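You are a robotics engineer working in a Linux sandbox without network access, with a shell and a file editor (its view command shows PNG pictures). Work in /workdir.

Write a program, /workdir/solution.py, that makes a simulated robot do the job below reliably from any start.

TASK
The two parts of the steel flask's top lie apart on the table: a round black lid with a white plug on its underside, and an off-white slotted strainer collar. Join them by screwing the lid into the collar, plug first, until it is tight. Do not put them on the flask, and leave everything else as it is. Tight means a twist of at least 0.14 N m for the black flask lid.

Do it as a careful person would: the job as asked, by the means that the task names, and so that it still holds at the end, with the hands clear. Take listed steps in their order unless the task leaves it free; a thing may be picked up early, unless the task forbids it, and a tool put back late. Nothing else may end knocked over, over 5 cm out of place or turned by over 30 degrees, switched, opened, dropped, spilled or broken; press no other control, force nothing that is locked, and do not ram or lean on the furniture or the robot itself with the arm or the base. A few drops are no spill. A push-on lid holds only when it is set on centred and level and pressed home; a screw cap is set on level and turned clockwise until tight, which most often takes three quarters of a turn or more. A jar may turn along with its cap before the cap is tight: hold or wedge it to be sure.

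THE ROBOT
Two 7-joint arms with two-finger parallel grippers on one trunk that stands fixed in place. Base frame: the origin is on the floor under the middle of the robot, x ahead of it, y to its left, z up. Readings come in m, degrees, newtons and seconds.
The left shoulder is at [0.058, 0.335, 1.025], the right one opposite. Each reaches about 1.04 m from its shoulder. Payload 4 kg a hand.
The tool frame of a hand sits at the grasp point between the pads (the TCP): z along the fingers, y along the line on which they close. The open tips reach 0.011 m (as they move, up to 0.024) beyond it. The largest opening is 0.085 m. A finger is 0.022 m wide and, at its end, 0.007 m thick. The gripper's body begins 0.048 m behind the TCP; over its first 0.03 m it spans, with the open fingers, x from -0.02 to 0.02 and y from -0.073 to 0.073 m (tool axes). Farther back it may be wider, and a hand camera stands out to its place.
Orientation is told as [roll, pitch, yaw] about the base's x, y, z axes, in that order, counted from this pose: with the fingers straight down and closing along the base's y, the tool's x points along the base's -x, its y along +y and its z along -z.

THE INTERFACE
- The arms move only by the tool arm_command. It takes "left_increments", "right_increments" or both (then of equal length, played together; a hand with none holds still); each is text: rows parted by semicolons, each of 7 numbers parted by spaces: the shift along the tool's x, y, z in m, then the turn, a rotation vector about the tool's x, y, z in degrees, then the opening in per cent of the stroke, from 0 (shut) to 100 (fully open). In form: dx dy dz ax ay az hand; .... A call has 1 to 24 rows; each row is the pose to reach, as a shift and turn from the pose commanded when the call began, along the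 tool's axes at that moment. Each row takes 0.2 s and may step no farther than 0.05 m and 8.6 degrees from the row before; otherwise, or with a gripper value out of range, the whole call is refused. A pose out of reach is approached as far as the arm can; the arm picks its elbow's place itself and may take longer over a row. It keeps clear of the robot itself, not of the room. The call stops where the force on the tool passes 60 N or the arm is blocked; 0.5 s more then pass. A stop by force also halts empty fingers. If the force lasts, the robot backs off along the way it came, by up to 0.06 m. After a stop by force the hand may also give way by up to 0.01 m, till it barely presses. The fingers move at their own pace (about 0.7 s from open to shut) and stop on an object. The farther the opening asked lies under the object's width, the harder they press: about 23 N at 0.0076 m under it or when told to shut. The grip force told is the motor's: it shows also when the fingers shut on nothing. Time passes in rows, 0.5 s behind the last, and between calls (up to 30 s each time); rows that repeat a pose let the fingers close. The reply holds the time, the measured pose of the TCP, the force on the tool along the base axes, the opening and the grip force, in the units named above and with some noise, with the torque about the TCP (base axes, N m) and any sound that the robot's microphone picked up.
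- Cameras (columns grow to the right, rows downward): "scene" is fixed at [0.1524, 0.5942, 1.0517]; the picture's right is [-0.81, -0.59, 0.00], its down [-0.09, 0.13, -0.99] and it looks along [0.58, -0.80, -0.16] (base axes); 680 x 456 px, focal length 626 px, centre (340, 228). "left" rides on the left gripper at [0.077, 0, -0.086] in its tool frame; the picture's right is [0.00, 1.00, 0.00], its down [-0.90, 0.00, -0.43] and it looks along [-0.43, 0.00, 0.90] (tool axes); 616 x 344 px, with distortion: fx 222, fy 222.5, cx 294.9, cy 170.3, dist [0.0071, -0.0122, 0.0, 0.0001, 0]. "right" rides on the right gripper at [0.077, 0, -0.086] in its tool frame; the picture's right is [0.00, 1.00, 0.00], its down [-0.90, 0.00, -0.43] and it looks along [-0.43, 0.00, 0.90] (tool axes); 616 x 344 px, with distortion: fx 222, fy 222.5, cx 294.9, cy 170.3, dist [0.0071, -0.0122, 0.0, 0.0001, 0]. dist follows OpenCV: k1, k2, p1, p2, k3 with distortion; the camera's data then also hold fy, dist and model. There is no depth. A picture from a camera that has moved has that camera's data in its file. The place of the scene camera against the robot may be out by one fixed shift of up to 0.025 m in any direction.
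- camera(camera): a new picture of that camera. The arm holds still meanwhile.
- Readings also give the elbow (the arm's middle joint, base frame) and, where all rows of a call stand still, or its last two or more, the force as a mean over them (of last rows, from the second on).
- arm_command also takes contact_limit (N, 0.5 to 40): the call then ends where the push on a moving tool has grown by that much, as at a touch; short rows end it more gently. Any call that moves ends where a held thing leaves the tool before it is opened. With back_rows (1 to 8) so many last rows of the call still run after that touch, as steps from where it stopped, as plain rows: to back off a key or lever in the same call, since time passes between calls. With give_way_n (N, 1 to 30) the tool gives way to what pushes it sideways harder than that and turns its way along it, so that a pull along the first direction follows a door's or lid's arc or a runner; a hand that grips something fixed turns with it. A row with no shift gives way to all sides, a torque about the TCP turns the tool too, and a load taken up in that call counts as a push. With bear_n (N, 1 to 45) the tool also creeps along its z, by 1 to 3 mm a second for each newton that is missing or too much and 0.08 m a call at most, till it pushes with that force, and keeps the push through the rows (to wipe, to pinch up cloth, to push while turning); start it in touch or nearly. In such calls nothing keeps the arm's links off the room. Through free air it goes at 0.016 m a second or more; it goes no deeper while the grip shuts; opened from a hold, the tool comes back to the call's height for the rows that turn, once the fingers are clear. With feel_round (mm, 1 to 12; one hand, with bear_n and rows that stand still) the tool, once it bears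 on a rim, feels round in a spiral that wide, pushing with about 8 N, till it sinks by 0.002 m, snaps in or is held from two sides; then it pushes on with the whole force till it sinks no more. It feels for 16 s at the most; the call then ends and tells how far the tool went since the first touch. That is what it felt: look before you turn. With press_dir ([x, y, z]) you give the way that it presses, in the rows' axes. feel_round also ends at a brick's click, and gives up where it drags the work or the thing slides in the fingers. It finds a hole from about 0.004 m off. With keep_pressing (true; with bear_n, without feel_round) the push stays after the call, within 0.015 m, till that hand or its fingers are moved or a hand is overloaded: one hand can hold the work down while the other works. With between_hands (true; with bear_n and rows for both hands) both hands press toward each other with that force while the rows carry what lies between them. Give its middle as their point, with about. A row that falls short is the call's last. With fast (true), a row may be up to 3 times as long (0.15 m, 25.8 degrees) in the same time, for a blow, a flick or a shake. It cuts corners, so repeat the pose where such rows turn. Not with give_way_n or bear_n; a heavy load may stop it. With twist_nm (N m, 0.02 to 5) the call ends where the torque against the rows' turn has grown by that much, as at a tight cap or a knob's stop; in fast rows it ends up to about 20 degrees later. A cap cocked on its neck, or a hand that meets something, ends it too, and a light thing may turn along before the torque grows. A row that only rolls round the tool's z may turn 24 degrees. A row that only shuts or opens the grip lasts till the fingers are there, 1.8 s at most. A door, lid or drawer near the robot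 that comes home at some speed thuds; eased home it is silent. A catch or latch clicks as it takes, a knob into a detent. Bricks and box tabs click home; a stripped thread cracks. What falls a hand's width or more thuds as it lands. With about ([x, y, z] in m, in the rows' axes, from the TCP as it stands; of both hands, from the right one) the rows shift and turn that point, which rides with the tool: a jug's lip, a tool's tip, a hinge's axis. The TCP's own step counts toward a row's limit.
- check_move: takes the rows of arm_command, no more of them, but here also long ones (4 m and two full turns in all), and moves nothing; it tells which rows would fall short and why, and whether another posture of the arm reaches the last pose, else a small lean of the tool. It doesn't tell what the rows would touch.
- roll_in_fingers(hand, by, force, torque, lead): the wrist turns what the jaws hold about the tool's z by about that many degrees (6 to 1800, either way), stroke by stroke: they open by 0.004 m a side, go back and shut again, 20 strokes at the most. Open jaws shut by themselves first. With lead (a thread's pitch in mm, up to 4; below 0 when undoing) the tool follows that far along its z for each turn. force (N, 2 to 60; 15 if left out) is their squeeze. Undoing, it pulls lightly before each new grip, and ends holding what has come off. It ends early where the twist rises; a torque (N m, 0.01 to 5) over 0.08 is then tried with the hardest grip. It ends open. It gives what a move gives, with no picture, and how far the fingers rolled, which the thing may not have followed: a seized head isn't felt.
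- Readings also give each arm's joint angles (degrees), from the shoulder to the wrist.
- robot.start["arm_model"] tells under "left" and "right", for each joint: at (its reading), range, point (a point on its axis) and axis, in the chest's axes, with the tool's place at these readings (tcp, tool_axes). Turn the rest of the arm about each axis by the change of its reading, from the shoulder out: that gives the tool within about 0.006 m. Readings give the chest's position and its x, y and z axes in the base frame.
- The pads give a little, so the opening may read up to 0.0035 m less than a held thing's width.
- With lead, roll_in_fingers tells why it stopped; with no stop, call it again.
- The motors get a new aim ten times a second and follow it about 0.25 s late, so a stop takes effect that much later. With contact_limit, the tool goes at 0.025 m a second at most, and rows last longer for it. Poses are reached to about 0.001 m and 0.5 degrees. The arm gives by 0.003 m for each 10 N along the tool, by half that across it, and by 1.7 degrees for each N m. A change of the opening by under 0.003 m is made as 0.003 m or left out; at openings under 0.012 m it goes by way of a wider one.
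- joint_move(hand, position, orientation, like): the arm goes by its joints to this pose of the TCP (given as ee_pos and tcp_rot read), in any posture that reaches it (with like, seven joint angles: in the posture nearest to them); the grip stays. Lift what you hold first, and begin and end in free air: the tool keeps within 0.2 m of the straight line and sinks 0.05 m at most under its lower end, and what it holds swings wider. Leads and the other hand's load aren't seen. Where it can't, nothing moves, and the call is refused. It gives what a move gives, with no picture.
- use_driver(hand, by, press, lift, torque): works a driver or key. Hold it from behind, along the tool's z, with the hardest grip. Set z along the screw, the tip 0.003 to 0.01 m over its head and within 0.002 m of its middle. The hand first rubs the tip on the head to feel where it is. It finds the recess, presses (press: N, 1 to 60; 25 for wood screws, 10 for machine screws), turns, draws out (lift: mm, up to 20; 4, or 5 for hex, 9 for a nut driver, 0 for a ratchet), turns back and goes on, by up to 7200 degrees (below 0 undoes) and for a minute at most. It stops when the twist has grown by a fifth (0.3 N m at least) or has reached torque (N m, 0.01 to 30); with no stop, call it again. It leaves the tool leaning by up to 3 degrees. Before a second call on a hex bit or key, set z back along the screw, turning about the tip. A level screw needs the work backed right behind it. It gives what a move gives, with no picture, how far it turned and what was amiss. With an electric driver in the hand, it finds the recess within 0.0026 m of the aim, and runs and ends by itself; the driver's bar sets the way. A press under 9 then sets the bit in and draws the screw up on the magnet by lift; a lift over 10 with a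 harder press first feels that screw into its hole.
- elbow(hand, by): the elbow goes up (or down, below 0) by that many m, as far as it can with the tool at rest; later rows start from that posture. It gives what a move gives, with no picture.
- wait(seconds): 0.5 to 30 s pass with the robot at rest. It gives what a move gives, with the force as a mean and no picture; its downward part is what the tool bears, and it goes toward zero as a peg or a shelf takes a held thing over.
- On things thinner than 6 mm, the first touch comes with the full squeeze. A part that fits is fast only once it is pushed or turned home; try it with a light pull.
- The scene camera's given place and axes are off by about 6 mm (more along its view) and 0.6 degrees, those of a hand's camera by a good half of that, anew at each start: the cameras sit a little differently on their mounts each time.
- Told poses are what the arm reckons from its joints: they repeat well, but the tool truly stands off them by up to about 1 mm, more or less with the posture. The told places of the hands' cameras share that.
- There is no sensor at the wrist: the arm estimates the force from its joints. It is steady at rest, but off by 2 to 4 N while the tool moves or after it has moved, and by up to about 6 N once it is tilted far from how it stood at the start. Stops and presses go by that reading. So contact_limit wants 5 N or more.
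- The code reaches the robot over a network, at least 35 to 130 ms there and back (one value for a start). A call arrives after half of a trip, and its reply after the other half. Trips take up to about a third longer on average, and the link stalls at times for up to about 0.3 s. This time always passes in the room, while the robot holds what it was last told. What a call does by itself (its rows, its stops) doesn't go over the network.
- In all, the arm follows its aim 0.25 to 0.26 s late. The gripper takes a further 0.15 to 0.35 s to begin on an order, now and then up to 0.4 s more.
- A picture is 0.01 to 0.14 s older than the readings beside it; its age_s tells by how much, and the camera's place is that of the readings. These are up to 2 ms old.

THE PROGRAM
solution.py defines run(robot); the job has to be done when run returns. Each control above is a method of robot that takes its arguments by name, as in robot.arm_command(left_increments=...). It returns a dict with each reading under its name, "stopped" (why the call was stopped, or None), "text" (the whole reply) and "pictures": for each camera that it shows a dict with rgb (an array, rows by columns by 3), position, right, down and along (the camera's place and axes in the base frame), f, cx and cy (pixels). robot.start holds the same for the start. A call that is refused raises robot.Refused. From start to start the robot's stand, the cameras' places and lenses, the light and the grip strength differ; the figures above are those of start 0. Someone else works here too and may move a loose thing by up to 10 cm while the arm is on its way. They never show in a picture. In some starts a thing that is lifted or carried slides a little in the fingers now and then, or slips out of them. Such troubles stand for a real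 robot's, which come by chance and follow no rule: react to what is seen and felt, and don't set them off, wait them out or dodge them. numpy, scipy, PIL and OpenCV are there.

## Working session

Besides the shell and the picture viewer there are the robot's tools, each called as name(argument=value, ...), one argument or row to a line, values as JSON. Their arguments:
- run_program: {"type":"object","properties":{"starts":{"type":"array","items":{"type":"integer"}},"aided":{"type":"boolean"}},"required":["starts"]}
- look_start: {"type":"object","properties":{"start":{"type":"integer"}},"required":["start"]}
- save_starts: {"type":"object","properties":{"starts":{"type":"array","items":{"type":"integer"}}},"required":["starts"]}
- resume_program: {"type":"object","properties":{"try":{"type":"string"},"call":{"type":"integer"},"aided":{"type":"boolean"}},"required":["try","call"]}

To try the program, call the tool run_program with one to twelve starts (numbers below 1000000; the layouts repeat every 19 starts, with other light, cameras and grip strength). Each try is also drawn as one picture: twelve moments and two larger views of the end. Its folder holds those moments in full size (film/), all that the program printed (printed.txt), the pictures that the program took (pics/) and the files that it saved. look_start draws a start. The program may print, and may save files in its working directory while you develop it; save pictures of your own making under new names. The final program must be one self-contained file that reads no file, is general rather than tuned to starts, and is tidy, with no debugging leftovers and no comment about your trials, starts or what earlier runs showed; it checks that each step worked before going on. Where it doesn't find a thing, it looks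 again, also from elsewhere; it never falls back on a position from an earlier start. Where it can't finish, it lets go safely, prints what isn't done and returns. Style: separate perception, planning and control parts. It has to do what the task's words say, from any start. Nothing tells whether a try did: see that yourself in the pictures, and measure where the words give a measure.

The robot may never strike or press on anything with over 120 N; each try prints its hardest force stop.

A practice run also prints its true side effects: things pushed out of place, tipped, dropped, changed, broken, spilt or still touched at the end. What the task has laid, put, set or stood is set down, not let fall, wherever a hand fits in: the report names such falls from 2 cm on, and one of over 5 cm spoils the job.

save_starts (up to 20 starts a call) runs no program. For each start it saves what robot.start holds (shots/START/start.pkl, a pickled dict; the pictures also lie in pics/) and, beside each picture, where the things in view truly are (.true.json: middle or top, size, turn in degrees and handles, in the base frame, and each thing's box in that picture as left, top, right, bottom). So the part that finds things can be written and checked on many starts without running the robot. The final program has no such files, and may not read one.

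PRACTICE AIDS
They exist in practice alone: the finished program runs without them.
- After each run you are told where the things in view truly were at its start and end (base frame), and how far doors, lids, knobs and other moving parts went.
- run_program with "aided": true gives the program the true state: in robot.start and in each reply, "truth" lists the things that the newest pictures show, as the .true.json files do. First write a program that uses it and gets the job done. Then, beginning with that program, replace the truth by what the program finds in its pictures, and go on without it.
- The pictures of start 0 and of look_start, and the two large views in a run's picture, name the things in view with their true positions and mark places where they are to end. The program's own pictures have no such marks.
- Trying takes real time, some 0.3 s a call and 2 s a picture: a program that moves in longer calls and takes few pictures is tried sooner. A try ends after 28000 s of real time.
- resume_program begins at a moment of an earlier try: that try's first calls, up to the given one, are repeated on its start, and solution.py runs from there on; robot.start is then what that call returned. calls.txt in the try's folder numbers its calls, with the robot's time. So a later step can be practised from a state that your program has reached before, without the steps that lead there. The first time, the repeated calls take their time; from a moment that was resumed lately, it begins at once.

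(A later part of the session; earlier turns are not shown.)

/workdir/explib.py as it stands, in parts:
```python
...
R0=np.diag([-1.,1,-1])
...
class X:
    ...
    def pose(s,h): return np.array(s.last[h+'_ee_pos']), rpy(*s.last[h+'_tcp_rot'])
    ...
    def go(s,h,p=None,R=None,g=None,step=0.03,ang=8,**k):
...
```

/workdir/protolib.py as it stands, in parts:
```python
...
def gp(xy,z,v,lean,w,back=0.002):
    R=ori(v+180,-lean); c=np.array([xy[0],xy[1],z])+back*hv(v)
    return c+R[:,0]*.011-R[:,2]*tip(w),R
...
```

run_program(
  starts=[20,21,22,23,24,25],
  aided=true,
)

```text
start 20: the program ran to its end; ended at 757 s after 830 calls; force stops 0; side effects: none; picture: runs/013_start20/film.png
truly, at the start (base frame, m): white strainer collar middle [0.736, -0.002, 0.758], turned -90.0 degrees; wipe pack lid middle [0.685, -0.205, 0.79], turned to -0.0 degrees (shut 0.0, open 150.0); wet wipe pack middle [0.685, -0.205, 0.766], turned -158.0 degrees; black flask lid middle [0.694, 0.128, 0.752], turned -90.0 degrees; crumpled wipe middle [0.641, -0.002, 0.748], its own corners [[0.618, 0.064, 0.745], [0.59, -0.021, 0.75], [0.663, -0.08, 0.749], [0.656, 0.081, 0.743]], 51% lying open; used toothpick middle [0.697, 0.052, 0.741], turned -114.0 degrees; folded wipe middle [0.796, 0.134, 0.74], its own corners [[0.861, 0.198, 0.74], [0.828, 0.036, 0.74], [0.77, 0.058, 0.74], [0.855, 0.194, 0.741]], 63% lying open; steel flask middle [0.871, -0.03, 0.846], turned 150.0 degrees
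truly, at the end (base frame, m): white strainer collar middle [0.736, -0.002, 0.773], turned -124.0 degrees; black flask lid middle [0.736, -0.002, 0.752], turned -137.0 degrees; used toothpick middle [0.704, 0.043, 0.741], turned -144.0 degrees; steel flask middle [0.871, -0.03, 0.846], turned 150.0 degrees; crumpled wipe middle [0.641, -0.003, 0.748], its own corners [[0.618, 0.063, 0.744], [0.589, -0.021, 0.75], [0.663, -0.08, 0.749], [0.655, 0.08, 0.744]], 50% lying open; water bottle middle [0.919, 0.046, 0.829], turned -90.0 degrees; folded wipe middle [0.798, 0.132, 0.74], its own corners [[0.858, 0.2, 0.74], [0.837, 0.037, 0.74], [0.778, 0.054, 0.74], [0.853, 0.195, 0.741]], 63% lying open; wipe pack lid middle [0.685, -0.205, 0.79], turned to -0.0 degrees (shut 0.0, open 150.0); wet wipe pack middle [0.685, -0.205, 0.766], turned -158.0 degrees; flat remote number three key middle [0.996, 0.141, 0.754], slid to -0.0 (shut 0.0, open 0.001); flat remote number six key middle [0.995, 0.153, 0.754], slid to -0.0 (shut 0.0, open 0.001); flat remote number nine key middle [0.993, 0.165, 0.754], slid to -0.0 (shut 0.0, open 0.001); flat remote brighter key middle [0.991, 0.177, 0.754], slid to -0.0 (shut 0.0, open 0.001); blue bottle cap middle [1.061, -0.084, 0.898], turned -90.0 degrees; frosted bottle middle [1.061, -0.084, 0.821], turned -90.0 degrees; rounded remote control middle [1.025, 0.168, 0.765], turned -75.0 degrees
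truly, parts that move: wipe pack lid turns from 0 (shut) to 150 (open) degrees: -0 at the start, -0 to -0 on the way, -0 at the end; flat remote power key slides from 0 (shut) to 1 (open) mm: -0 at the start, -0 to -0 on the way, -0 at the end; flat remote number six key slides from 0 (shut) to 1 (open) mm: -0 at the start, -0 to -0 on the way, -0 at the end; flat remote number nine key slides from 0 (shut) to 1 (open) mm: -0 at the start, -0 to -0 on the way, -0 at the end; flat remote brighter key slides from 0 (shut) to 1 (open) mm: -0 at the start, -0 to -0 on the way, -0 at the end; flat remote number three key slides from 0 (shut) to 1 (open) mm: -0 at the start, -0 to -0 on the way, -0 at the end; flat remote channel up key slides from 0 (shut) to 1 (open) mm: -0 at the start, -0 to -0 on the way, -0 at the end; flat remote number two key slides from 0 (shut) to 1 (open) mm: -0 at the start, -0 to -0 on the way, -0 at the end
lgrip 0.0 29.0
rgrip 0.0636 35.8
over [-0.001 -0.001  0.038] 180 0.0636 None
set [0.    0.001 0.02 ] 0.7986
[0.11, 0.19, 0.06, 0.27, 0.11, 0.22, 0.19, 0.12, 0.05, 0.14, -0.02, 0.09, 0.13, (337, 0.22), (340, 0.3), (343, 0.4), (346, 0.38), (349, 0.16), (352, 0.43), (355, 0.34), (358, 0.03), (361, 0.38), (364, 0.12), (367, 0.3), (370, 0.13), (373, 0.13), (376, -0.25), (379, 0.08), (382, 0.06), (385, 0.58), (388, 0.22), (391, 0.21), (394, 0.15), (397, 0.12), (400, 0.23), (403, 0.31), (406, 0.29), (409, 0.69), (412, 0.41), (415, 0.36), (418, 0.62), (421, 0.49), (424, 0.39), (427, 0.42), (430, 0.42), (433, 0.11), (436, -0.04), (439, -0.07), (442, -0.16), (445, -0.16), (448, 0.06), (451, 0.01), (454, -0.1)]
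back [0.735 0.    0.787] [0.736 0.    0.766] 0.0631 None

start 21: the program ran to its end; ended at 144 s after 115 calls; force stops 0; side effects: none; picture: runs/013_start21/film.png
truly, at the start (base frame, m): white strainer collar middle [0.736, -0.052, 0.758], turned -90.0 degrees; wipe pack lid middle [0.685, -0.255, 0.79], turned to -0.0 degrees (shut 0.0, open 150.0); wet wipe pack middle [0.685, -0.256, 0.766], turned -158.0 degrees; crumpled wipe middle [0.641, -0.052, 0.748], its own corners [[0.618, 0.014, 0.745], [0.59, -0.071, 0.75], [0.662, -0.13, 0.749], [0.656, 0.031, 0.743]], 51% lying open; black flask lid middle [0.694, 0.078, 0.752], turned -90.0 degrees; used toothpick middle [0.697, 0.002, 0.741], turned -114.0 degrees; steel flask middle [0.871, -0.08, 0.846], turned 150.0 degrees; folded wipe middle [0.796, 0.084, 0.74], its own corners [[0.861, 0.148, 0.74], [0.828, -0.014, 0.74], [0.77, 0.008, 0.74], [0.855, 0.143, 0.741]], 63% lying open; steel cup middle [0.915, -0.373, 0.766], turned -90.0 degrees; water bottle middle [0.919, -0.005, 0.829], turned -90.0 degrees
truly, at the end (base frame, m): 
truly, parts that move: wipe pack lid turns from 0 (shut) to 150 (open) degrees: -0 at the start, -0 to -0 on the way, -0 at the end; flat remote number nine key slides from 0 (shut) to 1 (open) mm: -0 at the start, -0 to -0 on the way, -0 at the end; flat remote number six key slides from 0 (shut) to 1 (open) mm: -0 at the start, -0 to -0 on the way, -0 at the end; flat remote number three key slides from 0 (shut) to 1 (open) mm: -0 at the start, -0 to -0 on the way, -0 at the end; flat remote power key slides from 0 (shut) to 1 (open) mm: -0 at the start, -0 to -0 on the way, -0 at the end; flat remote brighter key slides from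 0 (shut) to 1 (open) mm: -0 at the start, -0 to -0 on the way, -0 at the end; flat remote channel up key slides from 0 (shut) to 1 (open) mm: -0 at the start, -0 to -0 on the way, -0 at the end; flat remote channel down key slides from 0 (shut) to 1 (open) mm: -0 at the start, -0 to -0 on the way, -0 at the end
lgrip 0.0725 42.4
rgrip 0.0636 42.7
over [-0.001  0.002  0.037] 180 0.0636 None
set [0.   0.   0.02] 0.7984
[-0.2, 0.02, -0.1, -0.22, -0.17, 0.0, -0.18, -0.17, -0.13, -0.09, 0.12, 0.02, -0.13, (337, -0.02), (340, 0.13), (343, 0.02), (346, -0.15), (349, -0.18), (352, -0.01), (355, -0.1), (358, -0.1), (361, -0.49), (364, -0.52)]
back [ 0.735 -0.051  0.783] [ 0.735 -0.051  0.767] 0.0625 None

start 22: the program ran to its end; ended at 138 s after 114 calls; force stops 0; side effects: flask collar was pushed out of place; picture: runs/013_start22/film.png
truly, at the start (base frame, m): white strainer collar middle [0.686, -0.052, 0.758], turned -90.0 degrees; wipe pack lid middle [0.635, -0.255, 0.79], turned to -0.0 degrees (shut 0.0, open 150.0); wet wipe pack middle [0.635, -0.255, 0.766], turned -158.0 degrees; crumpled wipe middle [0.591, -0.052, 0.748], its own corners [[0.568, 0.014, 0.745], [0.54, -0.071, 0.75], [0.613, -0.13, 0.749], [0.606, 0.031, 0.743]], 51% lying open; used toothpick middle [0.647, 0.002, 0.741], turned -114.0 degrees; steel flask middle [0.821, -0.08, 0.846], turned 150.0 degrees; black flask lid middle [0.644, 0.078, 0.752], turned -90.0 degrees; folded wipe middle [0.746, 0.084, 0.74], its own corners [[0.811, 0.148, 0.74], [0.778, -0.014, 0.74], [0.72, 0.008, 0.74], [0.805, 0.144, 0.741]], 63% lying open; water bottle middle [0.869, -0.004, 0.829], turned -90.0 degrees
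truly, at the end (base frame, m): white strainer collar middle [0.696, 0.017, 0.77], turned -66.0 degrees; black flask lid middle [0.697, 0.017, 0.753], turned -86.0 degrees; steel flask middle [0.821, -0.08, 0.846], turned 150.0 degrees; used toothpick middle [0.647, -0.002, 0.741], turned -113.0 degrees; crumpled wipe middle [0.591, -0.052, 0.748], its own corners [[0.568, 0.014, 0.745], [0.54, -0.071, 0.75], [0.613, -0.13, 0.749], [0.606, 0.031, 0.743]], 51% lying open; folded wipe middle [0.764, 0.087, 0.74], its own corners [[0.824, 0.155, 0.74], [0.802, -0.009, 0.74], [0.742, 0.009, 0.741], [0.818, 0.15, 0.741]], 63% lying open; water bottle middle [0.869, -0.004, 0.829], turned -90.0 degrees; wipe pack lid middle [0.635, -0.255, 0.79], turned to -0.0 degrees (shut 0.0, open 150.0); wet wipe pack middle [0.635, -0.255, 0.766], turned -158.0 degrees; flat remote channel down key middle [0.929, 0.213, 0.754], slid to -0.0 (shut 0.0, open 0.001); flat remote channel up key middle [0.931, 0.201, 0.754], slid to -0.0 (shut 0.0, open 0.001); flat remote brighter key middle [0.941, 0.127, 0.754], slid to -0.0 (shut 0.0, open 0.001); flat remote back key middle [0.944, 0.215, 0.754], slid to -0.0 (shut 0.0, open 0.001); flat remote number nine key middle [0.943, 0.115, 0.754], slid to -0.0 (shut 0.0, open 0.001); flat remote number six key middle [0.945, 0.103, 0.754], slid to -0.0 (shut 0.0, open 0.001); flat remote control middle [0.951, 0.16, 0.747], turned -82.0 degrees
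truly, parts that move: wipe pack lid turns from 0 (shut) to 150 (open) degrees: -0 at the start, -0 to -0 on the way, -0 at the end; flat remote brighter key slides from 0 (shut) to 1 (open) mm: -0 at the start, -0 to -0 on the way, -0 at the end; flat remote number nine key slides from 0 (shut) to 1 (open) mm: -0 at the start, -0 to -0 on the way, -0 at the end; flat remote number six key slides from 0 (shut) to 1 (open) mm: -0 at the start, -0 to -0 on the way, -0 at the end; flat remote number three key slides from 0 (shut) to 1 (open) mm: -0 at the start, -0 to -0 on the way, -0 at the end; flat remote power key slides from 0 (shut) to 1 (open) mm: -0 at the start, -0 to -0 on the way, -0 at the end; flat remote channel up key slides from 0 (shut) to 1 (open) mm: -0 at the start, -0 to -0 on the way, -0 at the end; flat remote channel down key slides from 0 (shut) to 1 (open) mm: -0 at the start, -0 to -0 on the way, -0 at the end
lgrip 0.0725 31.7
rgrip 0.0636 31.4
over [0.    0.001 0.037] 180 0.0636 None
set [0.   0.   0.02] 0.7988
[0.01, -0.05, 0.12, -0.04, 0.1, -0.17, 0.07, 0.17, 0.05, 0.17, -0.04, -0.19, 0.12, (337, -0.08), (340, -0.06), (343, -0.08), (346, -0.2), (349, -0.27), (352, -0.27), (355, -0.21), (358, -0.22), (361, -0.89)]
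back [0.692 0.027 0.77 ] [0.692 0.028 0.754] 0.0 stopped in row 6 (right hand): the held thing left the tool; the commanded pose is now the measured one

start 23: the program ran to its end; ended at 146 s after 114 calls; force stops 0; side effects: none; picture: runs/013_start23/film.png
truly, at the start (base frame, m): white strainer collar middle [0.736, -0.002, 0.758], turned -90.0 degrees; black flask lid middle [0.694, 0.128, 0.752], turned -90.0 degrees; wipe pack lid middle [0.685, -0.205, 0.79], turned to -0.0 degrees (shut 0.0, open 150.0); crumpled wipe middle [0.641, -0.002, 0.748], its own corners [[0.618, 0.064, 0.745], [0.59, -0.021, 0.75], [0.663, -0.08, 0.749], [0.656, 0.081, 0.743]], 51% lying open; used toothpick middle [0.698, 0.052, 0.741], turned -114.0 degrees; folded wipe middle [0.796, 0.134, 0.74], its own corners [[0.861, 0.198, 0.74], [0.828, 0.036, 0.74], [0.77, 0.058, 0.74], [0.855, 0.193, 0.741]], 63% lying open; wet wipe pack middle [0.685, -0.206, 0.766], turned -158.0 degrees
truly, at the end (base frame, m): 
truly, parts that move: wipe pack lid turns from 0 (shut) to 150 (open) degrees: -0 at the start, -0 to -0 on the way, -0 at the end; flat remote brighter key slides from 0 (shut) to 1 (open) mm: -0 at the start, -0 to -0 on the way, -0 at the end; flat remote number nine key slides from 0 (shut) to 1 (open) mm: -0 at the start, -0 to -0 on the way, -0 at the end; flat remote number six key slides from 0 (shut) to 1 (open) mm: -0 at the start, -0 to -0 on the way, -0 at the end; flat remote number three key slides from 0 (shut) to 1 (open) mm: -0 at the start, -0 to -0 on the way, -0 at the end; flat remote power key slides from 0 (shut) to 1 (open) mm: -0 at the start, -0 to -0 on the way, -0 at the end; flat remote channel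 up key slides from 0 (shut) to 1 (open) mm: -0 at the start, -0 to -0 on the way, -0 at the end; flat remote channel down key slides from 0 (shut) to 1 (open) mm: -0 at the start, -0 to -0 on the way, -0 at the end
lgrip 0.0725 22.6
rgrip 0.0635 22.6
over [-0.001  0.     0.038] 180 0.0635 None
set [0.   0.   0.02] 0.7978
[0.02, 0.05, -0.14, -0.05, -0.18, 0.1, -0.16, 0.23, -0.01, -0.04, 0.03, -0.03, -0.16, (337, -0.21), (340, -0.13), (343, -0.12), (346, 0.09), (349, -0.1), (352, 0.01), (355, -0.09), (358, -0.31), (361, -0.52)]
back [ 0.734 -0.002  0.783] [ 0.734 -0.002  0.766] 0.0623 None

start 24: the program ran to its end; ended at 153 s after 115 calls; force stops 0; side effects: none; picture: runs/013_start24/film.png
truly, at the start (base frame, m): white strainer collar middle [0.736, -0.052, 0.758], turned -90.0 degrees; wipe pack lid middle [0.685, -0.255, 0.79], turned to -0.0 degrees (shut 0.0, open 150.0); wet wipe pack middle [0.685, -0.255, 0.766], turned -158.0 degrees; black flask lid middle [0.694, 0.078, 0.752], turned -90.0 degrees; crumpled wipe middle [0.641, -0.052, 0.748], its own corners [[0.618, 0.014, 0.745], [0.59, -0.071, 0.75], [0.663, -0.13, 0.749], [0.656, 0.031, 0.743]], 51% lying open; used toothpick middle [0.697, 0.002, 0.741], turned -114.0 degrees; folded wipe middle [0.796, 0.084, 0.74], its own corners [[0.861, 0.148, 0.74], [0.828, -0.014, 0.74], [0.77, 0.008, 0.74], [0.855, 0.144, 0.741]], 63% lying open
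truly, at the end (base frame, m): 
truly, parts that move: wipe pack lid turns from 0 (shut) to 150 (open) degrees: -0 at the start, -0 to -0 on the way, -0 at the end; flat remote number nine key slides from 0 (shut) to 1 (open) mm: -0 at the start, -0 to -0 on the way, -0 at the end; flat remote number six key slides from 0 (shut) to 1 (open) mm: -0 at the start, -0 to -0 on the way, -0 at the end; flat remote number three key slides from 0 (shut) to 1 (open) mm: -0 at the start, -0 to -0 on the way, -0 at the end; flat remote power key slides from 0 (shut) to 1 (open) mm: -0 at the start, -0 to -0 on the way, -0 at the end; flat remote brighter key slides from 0 (shut) to 1 (open) mm: -0 at the start, -0 to -0 on the way, -0 at the end; flat remote channel up key slides from 0 (shut) to 1 (open) mm: -0 at the start, -0 to -0 on the way, -0 at the end; flat remote channel down key slides from 0 (shut) to 1 (open) mm: -0 at the start, -0 to -0 on the way, -0 at the end
lgrip 0.0724 40.4
rgrip 0.0636 41.0
over [0.    0.001 0.038] 180 0.0636 None
set [0.   0.   0.02] 0.7992
[-0.12, -0.19, -0.04, 0.0, -0.06, -0.04, 0.06, -0.02, -0.15, -0.23, 0.12, 0.1, 0.06, (337, 0.0), (340, 0.04), (343, -0.02), (346, -0.01), (349, -0.01), (352, -0.08), (355, -0.05), (358, -0.12), (361, -0.36), (364, -0.69)]
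back [ 0.737 -0.051  0.782] [ 0.737 -0.051  0.766] 0.0621 None

start 25: the program ran to its end; ended at 147 s after 116 calls; force stops 0; side effects: none; picture: runs/013_start25/film.png
truly, at the start (base frame, m): white strainer collar middle [0.686, -0.052, 0.758], turned -90.0 degrees; wipe pack lid middle [0.635, -0.255, 0.79], turned to -0.0 degrees (shut 0.0, open 150.0); wet wipe pack middle [0.635, -0.256, 0.766], turned -158.0 degrees; crumpled wipe middle [0.591, -0.052, 0.748], its own corners [[0.568, 0.014, 0.745], [0.54, -0.071, 0.75], [0.612, -0.13, 0.749], [0.606, 0.031, 0.743]], 51% lying open; used toothpick middle [0.647, 0.002, 0.741], turned -114.0 degrees; black flask lid middle [0.644, 0.078, 0.752], turned -90.0 degrees; steel flask middle [0.821, -0.08, 0.846], turned 150.0 degrees; folded wipe middle [0.746, 0.084, 0.74], its own corners [[0.811, 0.148, 0.74], [0.778, -0.014, 0.74], [0.72, 0.008, 0.74], [0.805, 0.143, 0.741]], 63% lying open; water bottle middle [0.869, -0.005, 0.829], turned -90.0 degrees
truly, at the end (base frame, m): 
truly, parts that move: wipe pack lid turns from 0 (shut) to 150 (open) degrees: -0 at the start, -0 to -0 on the way, -0 at the end; flat remote brighter key slides from 0 (shut) to 1 (open) mm: -0 at the start, -0 to -0 on the way, -0 at the end; flat remote number nine key slides from 0 (shut) to 1 (open) mm: -0 at the start, -0 to -0 on the way, -0 at the end; flat remote number six key slides from 0 (shut) to 1 (open) mm: -0 at the start, -0 to -0 on the way, -0 at the end; flat remote number three key slides from 0 (shut) to 1 (open) mm: -0 at the start, -0 to -0 on the way, -0 at the end; flat remote power key slides from 0 (shut) to 1 (open) mm: -0 at the start, -0 to -0 on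 the way, -0 at the end; flat remote channel up key slides from 0 (shut) to 1 (open) mm: -0 at the start, -0 to -0 on the way, -0 at the end; flat remote channel down key slides from 0 (shut) to 1 (open) mm: -0 at the start, -0 to -0 on the way, -0 at the end
lgrip 0.0725 23.4
rgrip 0.0637 24.3
over [0.    0.001 0.038] 180 0.0637 None
set [0.    0.    0.021] 0.7997
[-0.2, -0.08, 0.06, 0.26, -0.08, -0.02, 0.09, -0.12, 0.0, 0.15, -0.2, 0.3, -0.01, (337, -0.06), (340, -0.06), (343, -0.17), (346, -0.18), (349, -0.13), (352, -0.25), (355, -0.15), (358, -0.19), (361, -0.34), (364, -0.39), (367, -0.67)]
back [ 0.685 -0.051  0.784] [ 0.685 -0.051  0.767] 0.0628 None
```

```bash
cd /workdir && head -c 1500 runs/013_start20/calls.txt; echo; awk 'NR%60==0' runs/013_start20/calls.txt | cut -c1-200; echo; tail -12 runs/013_start22/calls.txt | cut -c1-300; python3 - <<'EOF'
import pickle,glob,numpy as np
from scipy.spatial.transform import Rotation as Rot
for f in sorted(glob.glob('runs/013_start20/shot*.pkl'))[:6]:
    s=pickle.load(open(f,'rb')); print(f,s['pose'][0],np.round(s['pose'][1][:,2],2),s['truth'])
for f in sorted(glob.glob('runs/013_start22/shot*.pkl'))[-6:]:
    s=pickle.load(open(f,'rb')); print(f,s['pose'][0],np.round(s['pose'][1][:,2],2),s['truth'])
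for i in range(19):
    s=pickle.load(open(f'shots/{i}/start.pkl','rb')); print(i,s['left_ee_pos'],s['left_joint angles'],s['right_ee_pos'],s['right_joint angles'])
print(s['arm_model']['left']['range'])
EOF
```

```text
1 1.2 s arm_command
2 2.8 s arm_command
3 2.9 s camera
4 4.7 s arm_command
5 4.8 s camera
6 5.6 s arm_command
7 5.7 s camera
8 6.5 s arm_command
9 6.6 s camera
10 7.6 s arm_command
11 8.6 s arm_command
12 9.6 s arm_command
13 10.6 s arm_command
14 11.6 s arm_command
15 12.6 s arm_command
16 13.6 s arm_command
17 14.6 s arm_command
18 15.6 s arm_command
19 16.6 s arm_command
20 17.7 s arm_command
21 18.7 s arm_command
22 19.7 s arm_command
23 20.8 s arm_command
24 21.6 s arm_command
25 22.4 s arm_command
26 23.2 s arm_command
27 24.0 s arm_command
28 24.8 s arm_command
29 25.6 s arm_command
30 26.4 s arm_command
31 27.1 s arm_command
32 27.9 s arm_command
33 28.7 s arm_command
34 29.5 s arm_command
35 30.3 s arm_command
36 31.1 s arm_command
37 31.9 s arm_command
38 32.7 s arm_command
39 33.5 s arm_command
40 34.3 s arm_command
41 35.1 s arm_command
42 35.9 s arm_command
43 36.7 s arm_command
44 37.5 s arm_command
45 38.3 s arm_command
46 39.1 s arm_command
47 39.9 s arm_command
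48 40.7 s arm_command
49 41.5 s arm_command
50 42.3 s arm_command
51 43.1 s arm_command
52 43.9 s arm_command
53 44.7 s arm_command
54 45.5 s arm_command
55 46.3 s arm_command
56 47.1 s arm_command
57 47.9 s arm_command
58 48.7 s arm_command
59 49.5 s arm_command
60 50.3 s arm_command
61 51.1 s arm_command
62 51.9 s arm_command
63 52.7 s arm_command
64 53.5 s arm_command
65 54.3 s arm_command
66 55.1 s arm_command
67 55.9 s arm_command
68 56.7 s arm_command
69 57.6 s arm_command
70 58.5 s arm_command
7
60 50.3 s arm_command
120 99.5 s arm_command
180 148.0 s arm_command
240 196.2 s arm_command
300 244.6 s arm_command
360 292.6 s arm_command
420 340.7 s arm_command
480 388.8 s arm_command
540 436.6 s arm_command
600 484.7 s arm_command
660 533.0 s arm_command
720 602.2 s arm_command
780 698.5 s arm_command

103 126.9 s camera
104 127.0 s camera
105 127.8 s arm_command
106 129.7 s arm_command
107 130.8 s arm_command
108 130.9 s camera
109 133.0 s arm_command
110 133.1 s camera
111 135.1 s arm_command
112 136.9 s arm_command
113 138.1 s arm_command
114 138.2 s camera
runs/013_start20/shot01_survey.pkl [ 0.5802 -0.0995  1.0198] [ 0.09 -0.   -1.  ] {'collar': ([0.736, -0.002, 0.758], 180, -90.0), 'black': ([0.694, 0.128, 0.752], 180, -90.0)}
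runs/013_start20/shot02_lid.pkl [0.583  0.3081 0.9979] [-0.24 -0.35 -0.9 ] {'collar': ([0.736, -0.002, 0.758], 180, -90.0), 'black': ([0.694, 0.128, 0.752], 180, -90.0)}
runs/013_start20/shot03_lid.pkl [0.5834 0.3073 0.9954] [-0.23 -0.36 -0.9 ] {'collar': ([0.736, -0.002, 0.758], 180, -90.0), 'black': ([0.694, 0.128, 0.752], 180, -90.0)}
runs/013_start20/shot04_lid.pkl [0.5833 0.3062 0.9937] [-0.23 -0.37 -0.9 ] {'collar': ([0.736, -0.002, 0.758], 180, -90.0), 'black': ([0.694, 0.128, 0.752], 180, -90.0)}
runs/013_start20/shot05_lidheld.pkl [0.6148 0.0982 0.8383] [-0.09 -0.84 -0.54] {'collar': ([0.736, -0.002, 0.758], 180, -90.0), 'black': ([0.694, 0.128, 0.752], 180, -90.0)}
runs/013_start20/shot06_lid.pkl [0.675  0.0855 0.9309] [ 0.3   0.64 -0.71] {'collar': ([0.736, -0.002, 0.758], 180, -90.0), 'black': ([0.694, 0.128, 0.752], 180, -90.0)}
runs/013_start22/shot15_set.pkl [0.6435 0.0708 0.7962] [-0.06  0.71 -0.71] {'collar': ([0.643, 0.079, 0.769], 180, -72.0), 'black': ([0.643, 0.079, 0.753], 180, -92.0)}
runs/013_start22/shot16_asm.pkl [0.6522 0.1789 0.8341] [-0.08 -0.89 -0.44] {'collar': ([0.644, 0.078, 0.769], 180, -70.0), 'black': ([0.644, 0.078, 0.752], 180, -90.0)}
runs/013_start22/shot17_asm.pkl [0.6429 0.0704 0.794 ] [ 0.06  0.7  -0.71] {'collar': ([0.644, 0.078, 0.769], 180, -70.0), 'black': ([0.644, 0.078, 0.752], 180, -90.0)}
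runs/013_start22/shot18_back.pkl [0.643  0.0701 0.8098] [ 0.06  0.7  -0.71] {'collar': ([0.644, 0.078, 0.783], 180, -70.0), 'black': ([0.644, 0.078, 0.767], 180, -90.0)}
runs/013_start22/shot19_back.pkl [0.6665 0.0017 0.8139] [ 0.12  0.7  -0.7 ] {'collar': ([0.692, 0.027, 0.77], 178, -66.0), 'black': ([0.692, 0.028, 0.754], 178, -87.0)}
runs/013_start22/shot20_end.pkl [ 0.6846 -0.0593  0.8709] [ 0.13  0.7  -0.7 ] {'collar': ([0.696, 0.017, 0.77], 179, -66.0), 'black': ([0.697, 0.017, 0.753], 179, -86.0)}
0 [0.5701, 0.2603, 0.9688] [-17.8, 39.4, -47.3, 77.2, 28.8, 75.7, 150.2] [0.4409, -0.13, 1.0394] [2.5, 21.2, -36.0, 86.0, 12.6, 76.9, 140.5]
1 [0.518, 0.2959, 0.9565] [-32.2, 39.0, -62.3, 90.2, 35.7, 72.7, 144.3] [0.5301, -0.1215, 0.9548] [4.8, 36.1, -33.2, 79.2, 20.0, 70.5, 140.3]
2 [0.5448, 0.3098, 0.9657] [-25.3, 35.5, -46.8, 83.9, 26.4, 72.0, 155.5] [0.5143, -0.1761, 1.0004] [-9.4, 32.8, -47.4, 81.2, 24.2, 76.5, 141.0]
3 [0.5142, 0.1744, 1.0314] [-3.5, 28.8, -36.9, 77.1, 17.0, 79.7, 147.1] [0.5105, -0.1861, 0.9789] [-10.5, 32.9, -46.3, 85.1, 24.3, 72.5, 141.4]
4 [0.4833, 0.249, 1.0293] [-9.7, 20.4, -28.8, 87.3, 9.9, 74.9, 159.8] [0.4444, -0.1181, 1.0564] [3.7, 22.1, -37.2, 81.8, 13.4, 80.5, 138.9]
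5 [0.5117, 0.1841, 0.9828] [-5.8, 30.4, -37.9, 84.6, 19.2, 71.5, 145.6] [0.4904, -0.2362, 1.0528] [-28.4, 33.9, -71.1, 81.6, 32.0, 86.5, 138.6]
6 [0.4889, 0.2385, 1.0549] [-24.2, 27.9, -58.1, 81.8, 23.6, 83.1, 146.4] [0.5562, -0.2879, 0.9755] [-28.5, 43.9, -64.9, 79.9, 39.6, 80.7, 143.9]
7 [0.4827, 0.2507, 1.0096] [-27.7, 29.7, -59.7, 89.6, 26.1, 75.9, 144.7] [0.522, -0.15, 0.9785] [-3.1, 34.6, -41.8, 80.5, 23.3, 73.7, 139.8]
8 [0.4812, 0.253, 1.055] [-14.7, 20.2, -35.8, 84.1, 11.9, 79.4, 158.5] [0.5133, -0.1796, 0.9718] [-9.6, 33.8, -46.2, 85.1, 25.1, 71.7, 140.4]
9 [0.5183, 0.2584, 0.9566] [-27.9, 40.8, -64.6, 89.1, 37.8, 74.3, 138.3] [0.5777, -0.2437, 0.958] [-18.4, 44.1, -55.0, 75.9, 35.6, 77.7, 144.1]
10 [0.4555, 0.297, 1.0352] [-43.7, 30.9, -76.5, 92.0, 30.4, 81.3, 144.3] [0.5163, -0.1689, 0.9606] [-6.3, 34.4, -42.6, 84.9, 24.0, 70.1, 140.4]
11 [0.5025, 0.2061, 1.0504] [-10.6, 26.3, -41.6, 78.5, 17.3, 81.6, 149.4] [0.484, -0.2468, 1.0575] [-31.3, 33.6, -73.4, 82.4, 32.0, 87.2, 139.2]
12 [0.5063, 0.1974, 1.0122] [-11.1, 29.4, -44.4, 82.6, 20.7, 76.4, 145.5] [0.5135, -0.1772, 0.9712] [-8.5, 33.6, -44.9, 84.8, 24.4, 71.6, 140.7]
13 [0.5118, 0.2681, 1.0068] [-26.9, 32.8, -57.5, 85.0, 27.9, 77.5, 147.4] [0.5022, -0.2057, 1.0553] [-16.7, 29.8, -54.4, 77.6, 23.8, 84.4, 143.8]
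14 [0.507, 0.1959, 1.0114] [-12.4, 30.6, -47.6, 82.4, 22.7, 76.9, 143.7] [0.5, -0.214, 1.0122] [-18.8, 31.2, -54.8, 84.6, 25.7, 77.4, 142.2]
15 [0.5627, 0.2778, 0.9698] [-28.8, 49.3, -73.0, 78.9, 46.8, 84.6, 138.2] [0.5064, -0.198, 1.0411] [-14.1, 30.0, -50.9, 78.7, 23.0, 81.8, 143.6]
16 [0.5388, 0.2937, 0.9635] [-29.4, 40.3, -60.2, 85.1, 35.5, 75.2, 146.1] [0.5082, -0.1917, 1.0146] [-13.3, 31.8, -50.9, 81.4, 24.7, 78.4, 141.7]
17 [0.5148, 0.1747, 0.9602] [-7.7, 34.2, -43.7, 85.7, 24.5, 69.9, 140.4] [0.519, -0.1602, 0.9877] [-4.2, 33.1, -41.4, 80.7, 22.0, 74.4, 141.6]
18 [0.487, 0.2409, 1.053] [-24.9, 27.7, -58.2, 82.5, 23.4, 82.7, 146.7] [0.5005, -0.2125, 1.0576] [-16.6, 28.3, -51.8, 78.1, 21.9, 83.9, 145.9]
[[-175.0, 175.0], [-126.0, 126.0], [-175.0, 175.0], [2.0, 145.0], [-175.0, 175.0], [-117.0, 117.0], [-175.0, 175.0]]
```

View /workdir/runs/013_start20/film.png

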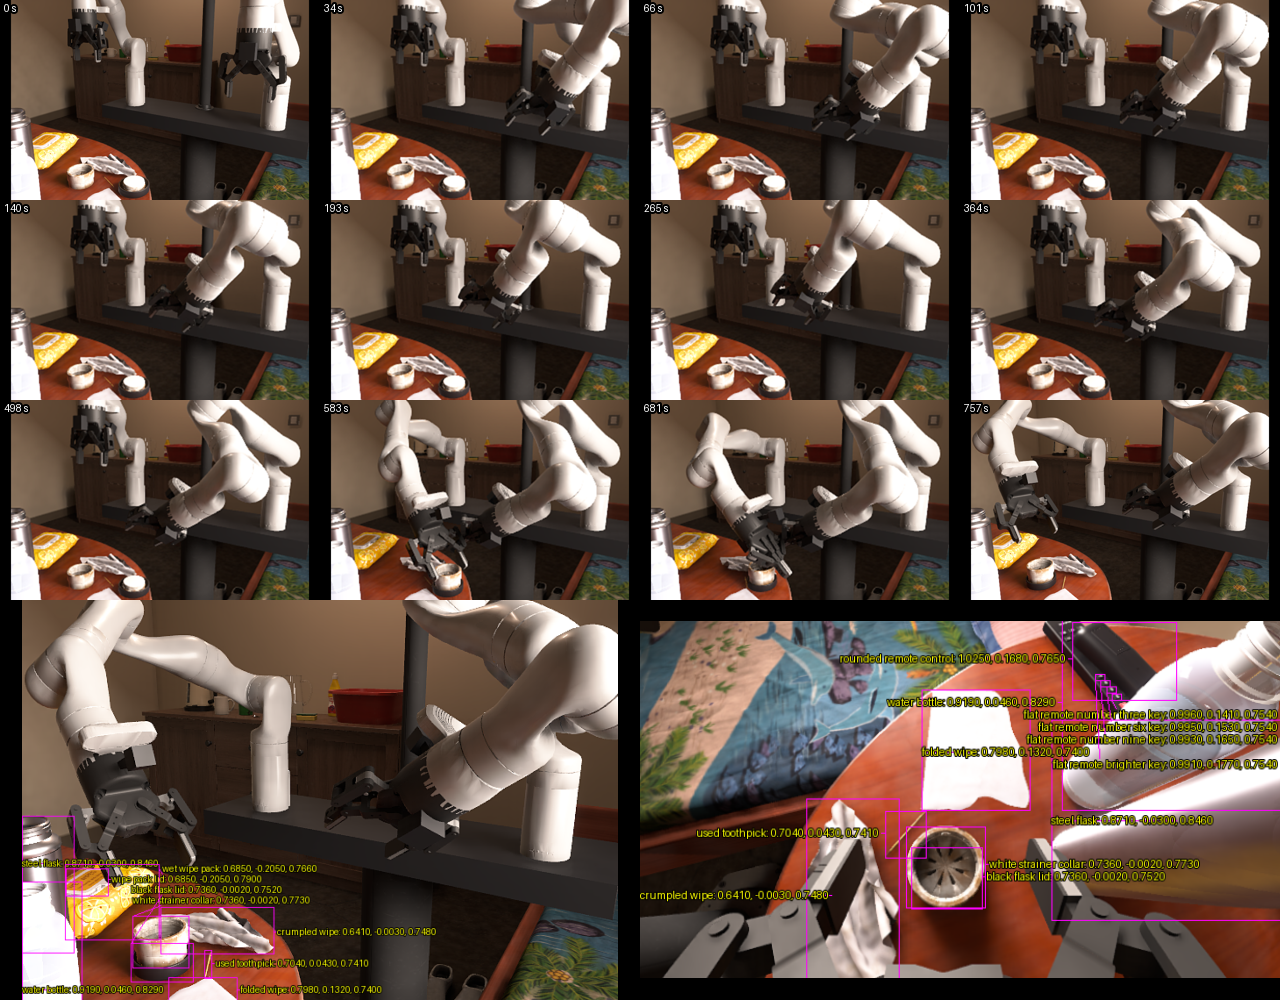

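```bash
cd /workdir && cat > exp9.py <<'EOF'
def run(robot):
    x=X(robot); T=0.74; U=85
    print(x.last['left_joint angles'],x.last['left_ee_pos'],x.last['left_elbow'])
    p,R=gp([0.694,0.128],T+0.003,U,64,.073,0.001); p=p+[0,0.08,0.2]
    p0,Ra=x.pose('left'); d=Ra.T@(p-p0); w=np.degrees(Rot.from_matrix(Ra.T@R).as_rotvec())
    print(robot.check_move(left_increments=' '.join(f'{v:.4f}' for v in [*d,*w,100]))['text'][:600])
    x.go('left',p,R); print(x.last['left_joint angles'],x.last['left_ee_pos'],x.last['left_elbow'],x.last['stopped'],[k for k in x.last]); print(x.last['text'][:300])
    x.last=robot.joint_move(hand='left',position=list(p),orientation=list(Rot.from_matrix(R@R0).as_euler('xyz',degrees=True)))
    print(x.last['left_joint angles'],x.last['left_ee_pos'],x.last['left_elbow'],x.last['stopped'],x.last['t']); print(x.last['text'][:300])
    p,R=gp([0.694,0.128],T+0.003,U,64,.073,0.001)
    x.go('left',p,R); print(x.last['left_joint angles'],x.last['left_ee_pos'],x.last['left_elbow'],x.last['stopped'])
EOF
cat explib.py protolib.py exp9.py > solution.py
```

```text
(no output)
```

resume_program(
  try="013_start20",
  call=3,
  aided=true,
)

```text
start 20: the program ran to its end; ended at 22 s after 4 calls; force stops 0; side effects: none; picture: runs/014_start20/film.png
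truly, at the start (base frame, m): white strainer collar middle [0.736, -0.002, 0.758], turned -90.0 degrees; wipe pack lid middle [0.685, -0.205, 0.79], turned to -0.0 degrees (shut 0.0, open 150.0); wet wipe pack middle [0.685, -0.205, 0.766], turned -158.0 degrees; black flask lid middle [0.694, 0.128, 0.752], turned -90.0 degrees; crumpled wipe middle [0.641, -0.002, 0.748], its own corners [[0.618, 0.064, 0.745], [0.59, -0.021, 0.75], [0.663, -0.08, 0.749], [0.656, 0.081, 0.743]], 51% lying open; used toothpick middle [0.697, 0.052, 0.741], turned -114.0 degrees; folded wipe middle [0.796, 0.134, 0.74], its own corners [[0.861, 0.198, 0.74], [0.828, 0.036, 0.74], [0.77, 0.058, 0.74], [0.855, 0.194, 0.741]], 63% lying open; steel flask middle [0.871, -0.03, 0.846], turned 150.0 degrees
truly, at the end (base frame, m): white strainer collar middle [0.736, -0.002, 0.758], turned -90.0 degrees; black flask lid middle [0.694, 0.128, 0.752], turned -90.0 degrees; used toothpick middle [0.697, 0.052, 0.741], turned -114.0 degrees; folded wipe middle [0.796, 0.134, 0.74], its own corners [[0.861, 0.198, 0.74], [0.828, 0.036, 0.74], [0.77, 0.058, 0.74], [0.855, 0.194, 0.741]], 63% lying open; crumpled wipe middle [0.641, -0.002, 0.748], its own corners [[0.618, 0.064, 0.745], [0.59, -0.021, 0.75], [0.663, -0.08, 0.749], [0.656, 0.081, 0.743]], 51% lying open; water bottle middle [0.919, 0.046, 0.829], turned -90.0 degrees; steel flask middle [0.871, -0.03, 0.846], turned 150.0 degrees; wipe pack lid middle [0.685, -0.205, 0.79], turned to -0.0 degrees (shut 0.0, open 150.0); wet wipe pack middle [0.685, -0.205, 0.766], turned -158.0 degrees; flat remote control middle [1.001, 0.21, 0.747], turned -82.0 degrees; rounded remote control middle [1.025, 0.168, 0.765], turned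 -75.0 degrees; frosted bottle middle [1.061, -0.084, 0.821], turned -90.0 degrees
truly, parts that move: wipe pack lid turns from 0 (shut) to 150 (open) degrees: -0 at the start, -0 to -0 on the way, -0 at the end
[29.1, 27.4, 51.8, 84.9, -21.6, 78.3, -156.0] [0.5196, 0.3601, 1.0202] [0.2372, 0.2411, 1.3961]
left hand would fall short: row 1 (row 1: joint 6, 7 at its end (1 is at the shoulder); short by 0.148 m and 65.0 degrees; another posture of the arm reaches the last pose)
[16.5, 55.2, 69.6, 56.6, -60.4, 117.5, -175.2] [0.5836, 0.3084, 0.9982] [0.3969, 0.2399, 1.2599] None ['stopped', 'text', 't', 'left_ee_pos', 'left_tcp_rot', 'left_contact_force', 'left_ft_torque', 'left_opening', 'left_finger_force', 'left_joint angles', 'left_elbow', 'left hand out of reach, approached as far as the arm can', 'right_ee_pos', 'right_tcp_rot', 'right_contact_force', 'right_ft_torque', 'right_opening', 'right_finger_force', 'right_joint angles', 'right_elbow', "left joints allow a turn about the tool's z of", 'chest position', 'chest axes', 'truth', 'pictures']
t: 4.9
left_ee_pos: [0.5836, 0.3084, 0.9982]
left_tcp_rot: [-12.6, 21.8, 25.2]
left_contact_force: [-1.4, 0.8, -0.6]
left_ft_torque: [-0.12, -0.01, 0.05]
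left_opening: 0.0853
left_finger_force: 0.0
left_joint angles: [16.5, 55.2, 69.6, 56.6, -60.4, 117.5, -175.2]
left_elbow: [0.3969, 0.2399, 1.2599]
[-15.9, 65.5, -5.1, 44.2, -54.9, 95.8, 115.1] [0.6943, 0.2187, 0.9601] [0.427, 0.4401, 1.2] None 20.2
t: 20.2
left_ee_pos: [0.6943, 0.2187, 0.9601]
left_tcp_rot: [0.0, 64.1, 85.1]
left_contact_force: [-3.3, -0.6, -0.5]
left_ft_torque: [0.15, -0.02, 0.55]
left_opening: 0.0853
left_finger_force: 0.0
left_joint angles: [-15.9, 65.5, -5.1, 44.2, -54.9, 95.8, 115.1]
left_elbow: [0.427, 0.4401, 1.2]
right
[-10.2, 81.9, -8.0, 46.0, -54.8, 80.4, 127.2] [0.6956, 0.1383, 0.76] [0.4691, 0.4089, 1.0853] None
```

```bash
cd /workdir
grep -E "^(ltouch|lat|lgrip|overlid|overcollar|grip|over|set|first)" runs/011_start7/printed.txt | cut -c1-220; cat > crop.py <<'EOF'
import pickle,sys,glob,numpy as np,cv2
def proj(p,X):
    d=np.array(X)-p['position']; return np.array([p['cx']+p['f']*d@p['right']/(d@p['along']),p['cy']+p['f']*d@p['down']/(d@p['along'])]),d@p['along']
ims=[]
for run,i,n in [('013_start21',2,'black'),('013_start21',4,'black'),('013_start23',5,'black'),('013_start23',7,'black'),('013_start24',9,'black'),('013_start24',1,'black'),
                ('013_start21',1,'collar'),('013_start23',5,'collar'),('013_start23',8,'collar'),('013_start24',9,'collar'),('013_start25',11,'collar'),('013_start25',16,'collar')]:
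    s=pickle.load(open(glob.glob(f'runs/{run}/shot{i:02d}*.pkl')[0],'rb')); p=s['pic']
    (u,v),z=proj(p,s['truth'][n][0]); r=0.052*p['f']/z
    M=np.array([[r/160,0,u-r],[0,r/160,v-r]])
    ims.append(cv2.warpAffine(np.ascontiguousarray(p['rgb'][:,:,::-1]),M,(320,320),flags=cv2.WARP_INVERSE_MAP|cv2.INTER_CUBIC))
cv2.imwrite('pics/crop.jpg',np.vstack([np.hstack(ims[i:i+6]) for i in (0,6)]))
print({k:(v if k!='rgb' else v.shape) for k,v in p.items()})
EOF
python3 crop.py
```

```text
ltouch [0.6948, 0.1388, 0.7549] [-0.9, 64.1, 84.5] F [0.0, -1.1, 0.8] T -0.3 0.0852 0.1 [-22, 89, -49, 45, -12, 69, 112]  ([0.736, -0.002, 0.758], 180, [0.694, 0.128, 0.752], 'rel', 0.0)
lat [0.6943, 0.1389, 0.7557] [0.7, 63.7, 85.4] F [0.7, -1.5, -1.1] T -0.33 0.0852 0.0 [-21, 89, -48, 44, -11, 70, 111]  ([0.736, -0.002, 0.758], 180, [0.694, 0.128, 0.752], 'rel', 0.0)
lgrip [0.6946, 0.1396, 0.7567] [0.4, 63.8, 85.4] F [0.8, -0.7, -1.6] T -0.43 0.0724 22.2 [-21, 89, -48, 45, -12, 69, 111]  ([0.736, -0.002, 0.758], 180, [0.693, 0.127, 0.753], 'rel', 0.0)
overlid [0.6928, 0.1201, 0.8306] [-0.3, 45.1, -95.0] F [-1.4, 2.3, -2.6] T -0.35 0.0852 0.0 [8, 69, -35, 52, -13, 43, 77]  ([0.736, -0.002, 0.758], 180, [0.693, 0.127, 0.753], 'rel', 0.0)
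overcollar [0.7336, -0.0092, 0.8318] [0.2, 45.1, -104.8] F [-0.5, 2.3, -3.1] T -0.23 0.0852 0.2 [-5, 66, -36, 62, -14, 37, 79]  ([0.736, -0.002, 0.758], 180, [0.693, 0.127, 0.753], 'rel', 0.0)
grip [0.7342, -0.0095, 0.7843] [-0.1, 44.7, -105.1] F [0.7, 0.7, -1.9] T -0.01 0.0636 22.8 [-5, 71, -36, 62, -13, 35, 81]  ([0.737, -0.002, 0.759], 180, [0.693, 0.127, 0.753], 'rel', 0.0)
over [0.6939, 0.1198, 0.8169] [0.2, 45.3, -84.8] F [0.0, 0.9, -2.6] T -0.12 0.0632 21.9 [9, 76, -37, 38, -9, 57, 83]  ([0.694, 0.127, 0.791], 178, [0.693, 0.127, 0.753], 'rel', 337.0)
set [0.6933, 0.1192, 0.7992] [-0.3, 45.3, -85.2] F [-1.1, 1.2, -2.6] T -0.02 0.0632 21.7 [9, 78, -37, 38, -9, 57, 84] stopped in row 13 (right hand): the force on the tool changed by as much as ([0.693, 0.127, 0.774], 17
first [0.6909, 0.1213, 0.7986] [-0.4, 45.6, -107.3] F [-1.7, 2.0, 8.1] T -0.2 0.0632 22.1 [7, 68, -34, 66, -15, 23, 71]  ([0.694, 0.128, 0.773], 180, [0.694, 0.128, 0.753], 'rel', 359.0)
{'position': array([0.6568, 0.2232, 0.9391]), 'right': array([-0.9961,  0.0887,  0.0011]), 'down': array([ 0.0686,  0.7781, -0.6244]), 'along': array([-0.0563, -0.6218, -0.7812]), 'f': 222.0, 'cx': 294.9, 'cy': 170.3, 'fy': 222.5, 'dist': array([ 0.0071, -0.0122,  0.    ,  0.0001,  0.    ]), 'model': 'radial', 'age_s': 0.045, 'rgb': (344, 616, 3)}
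```

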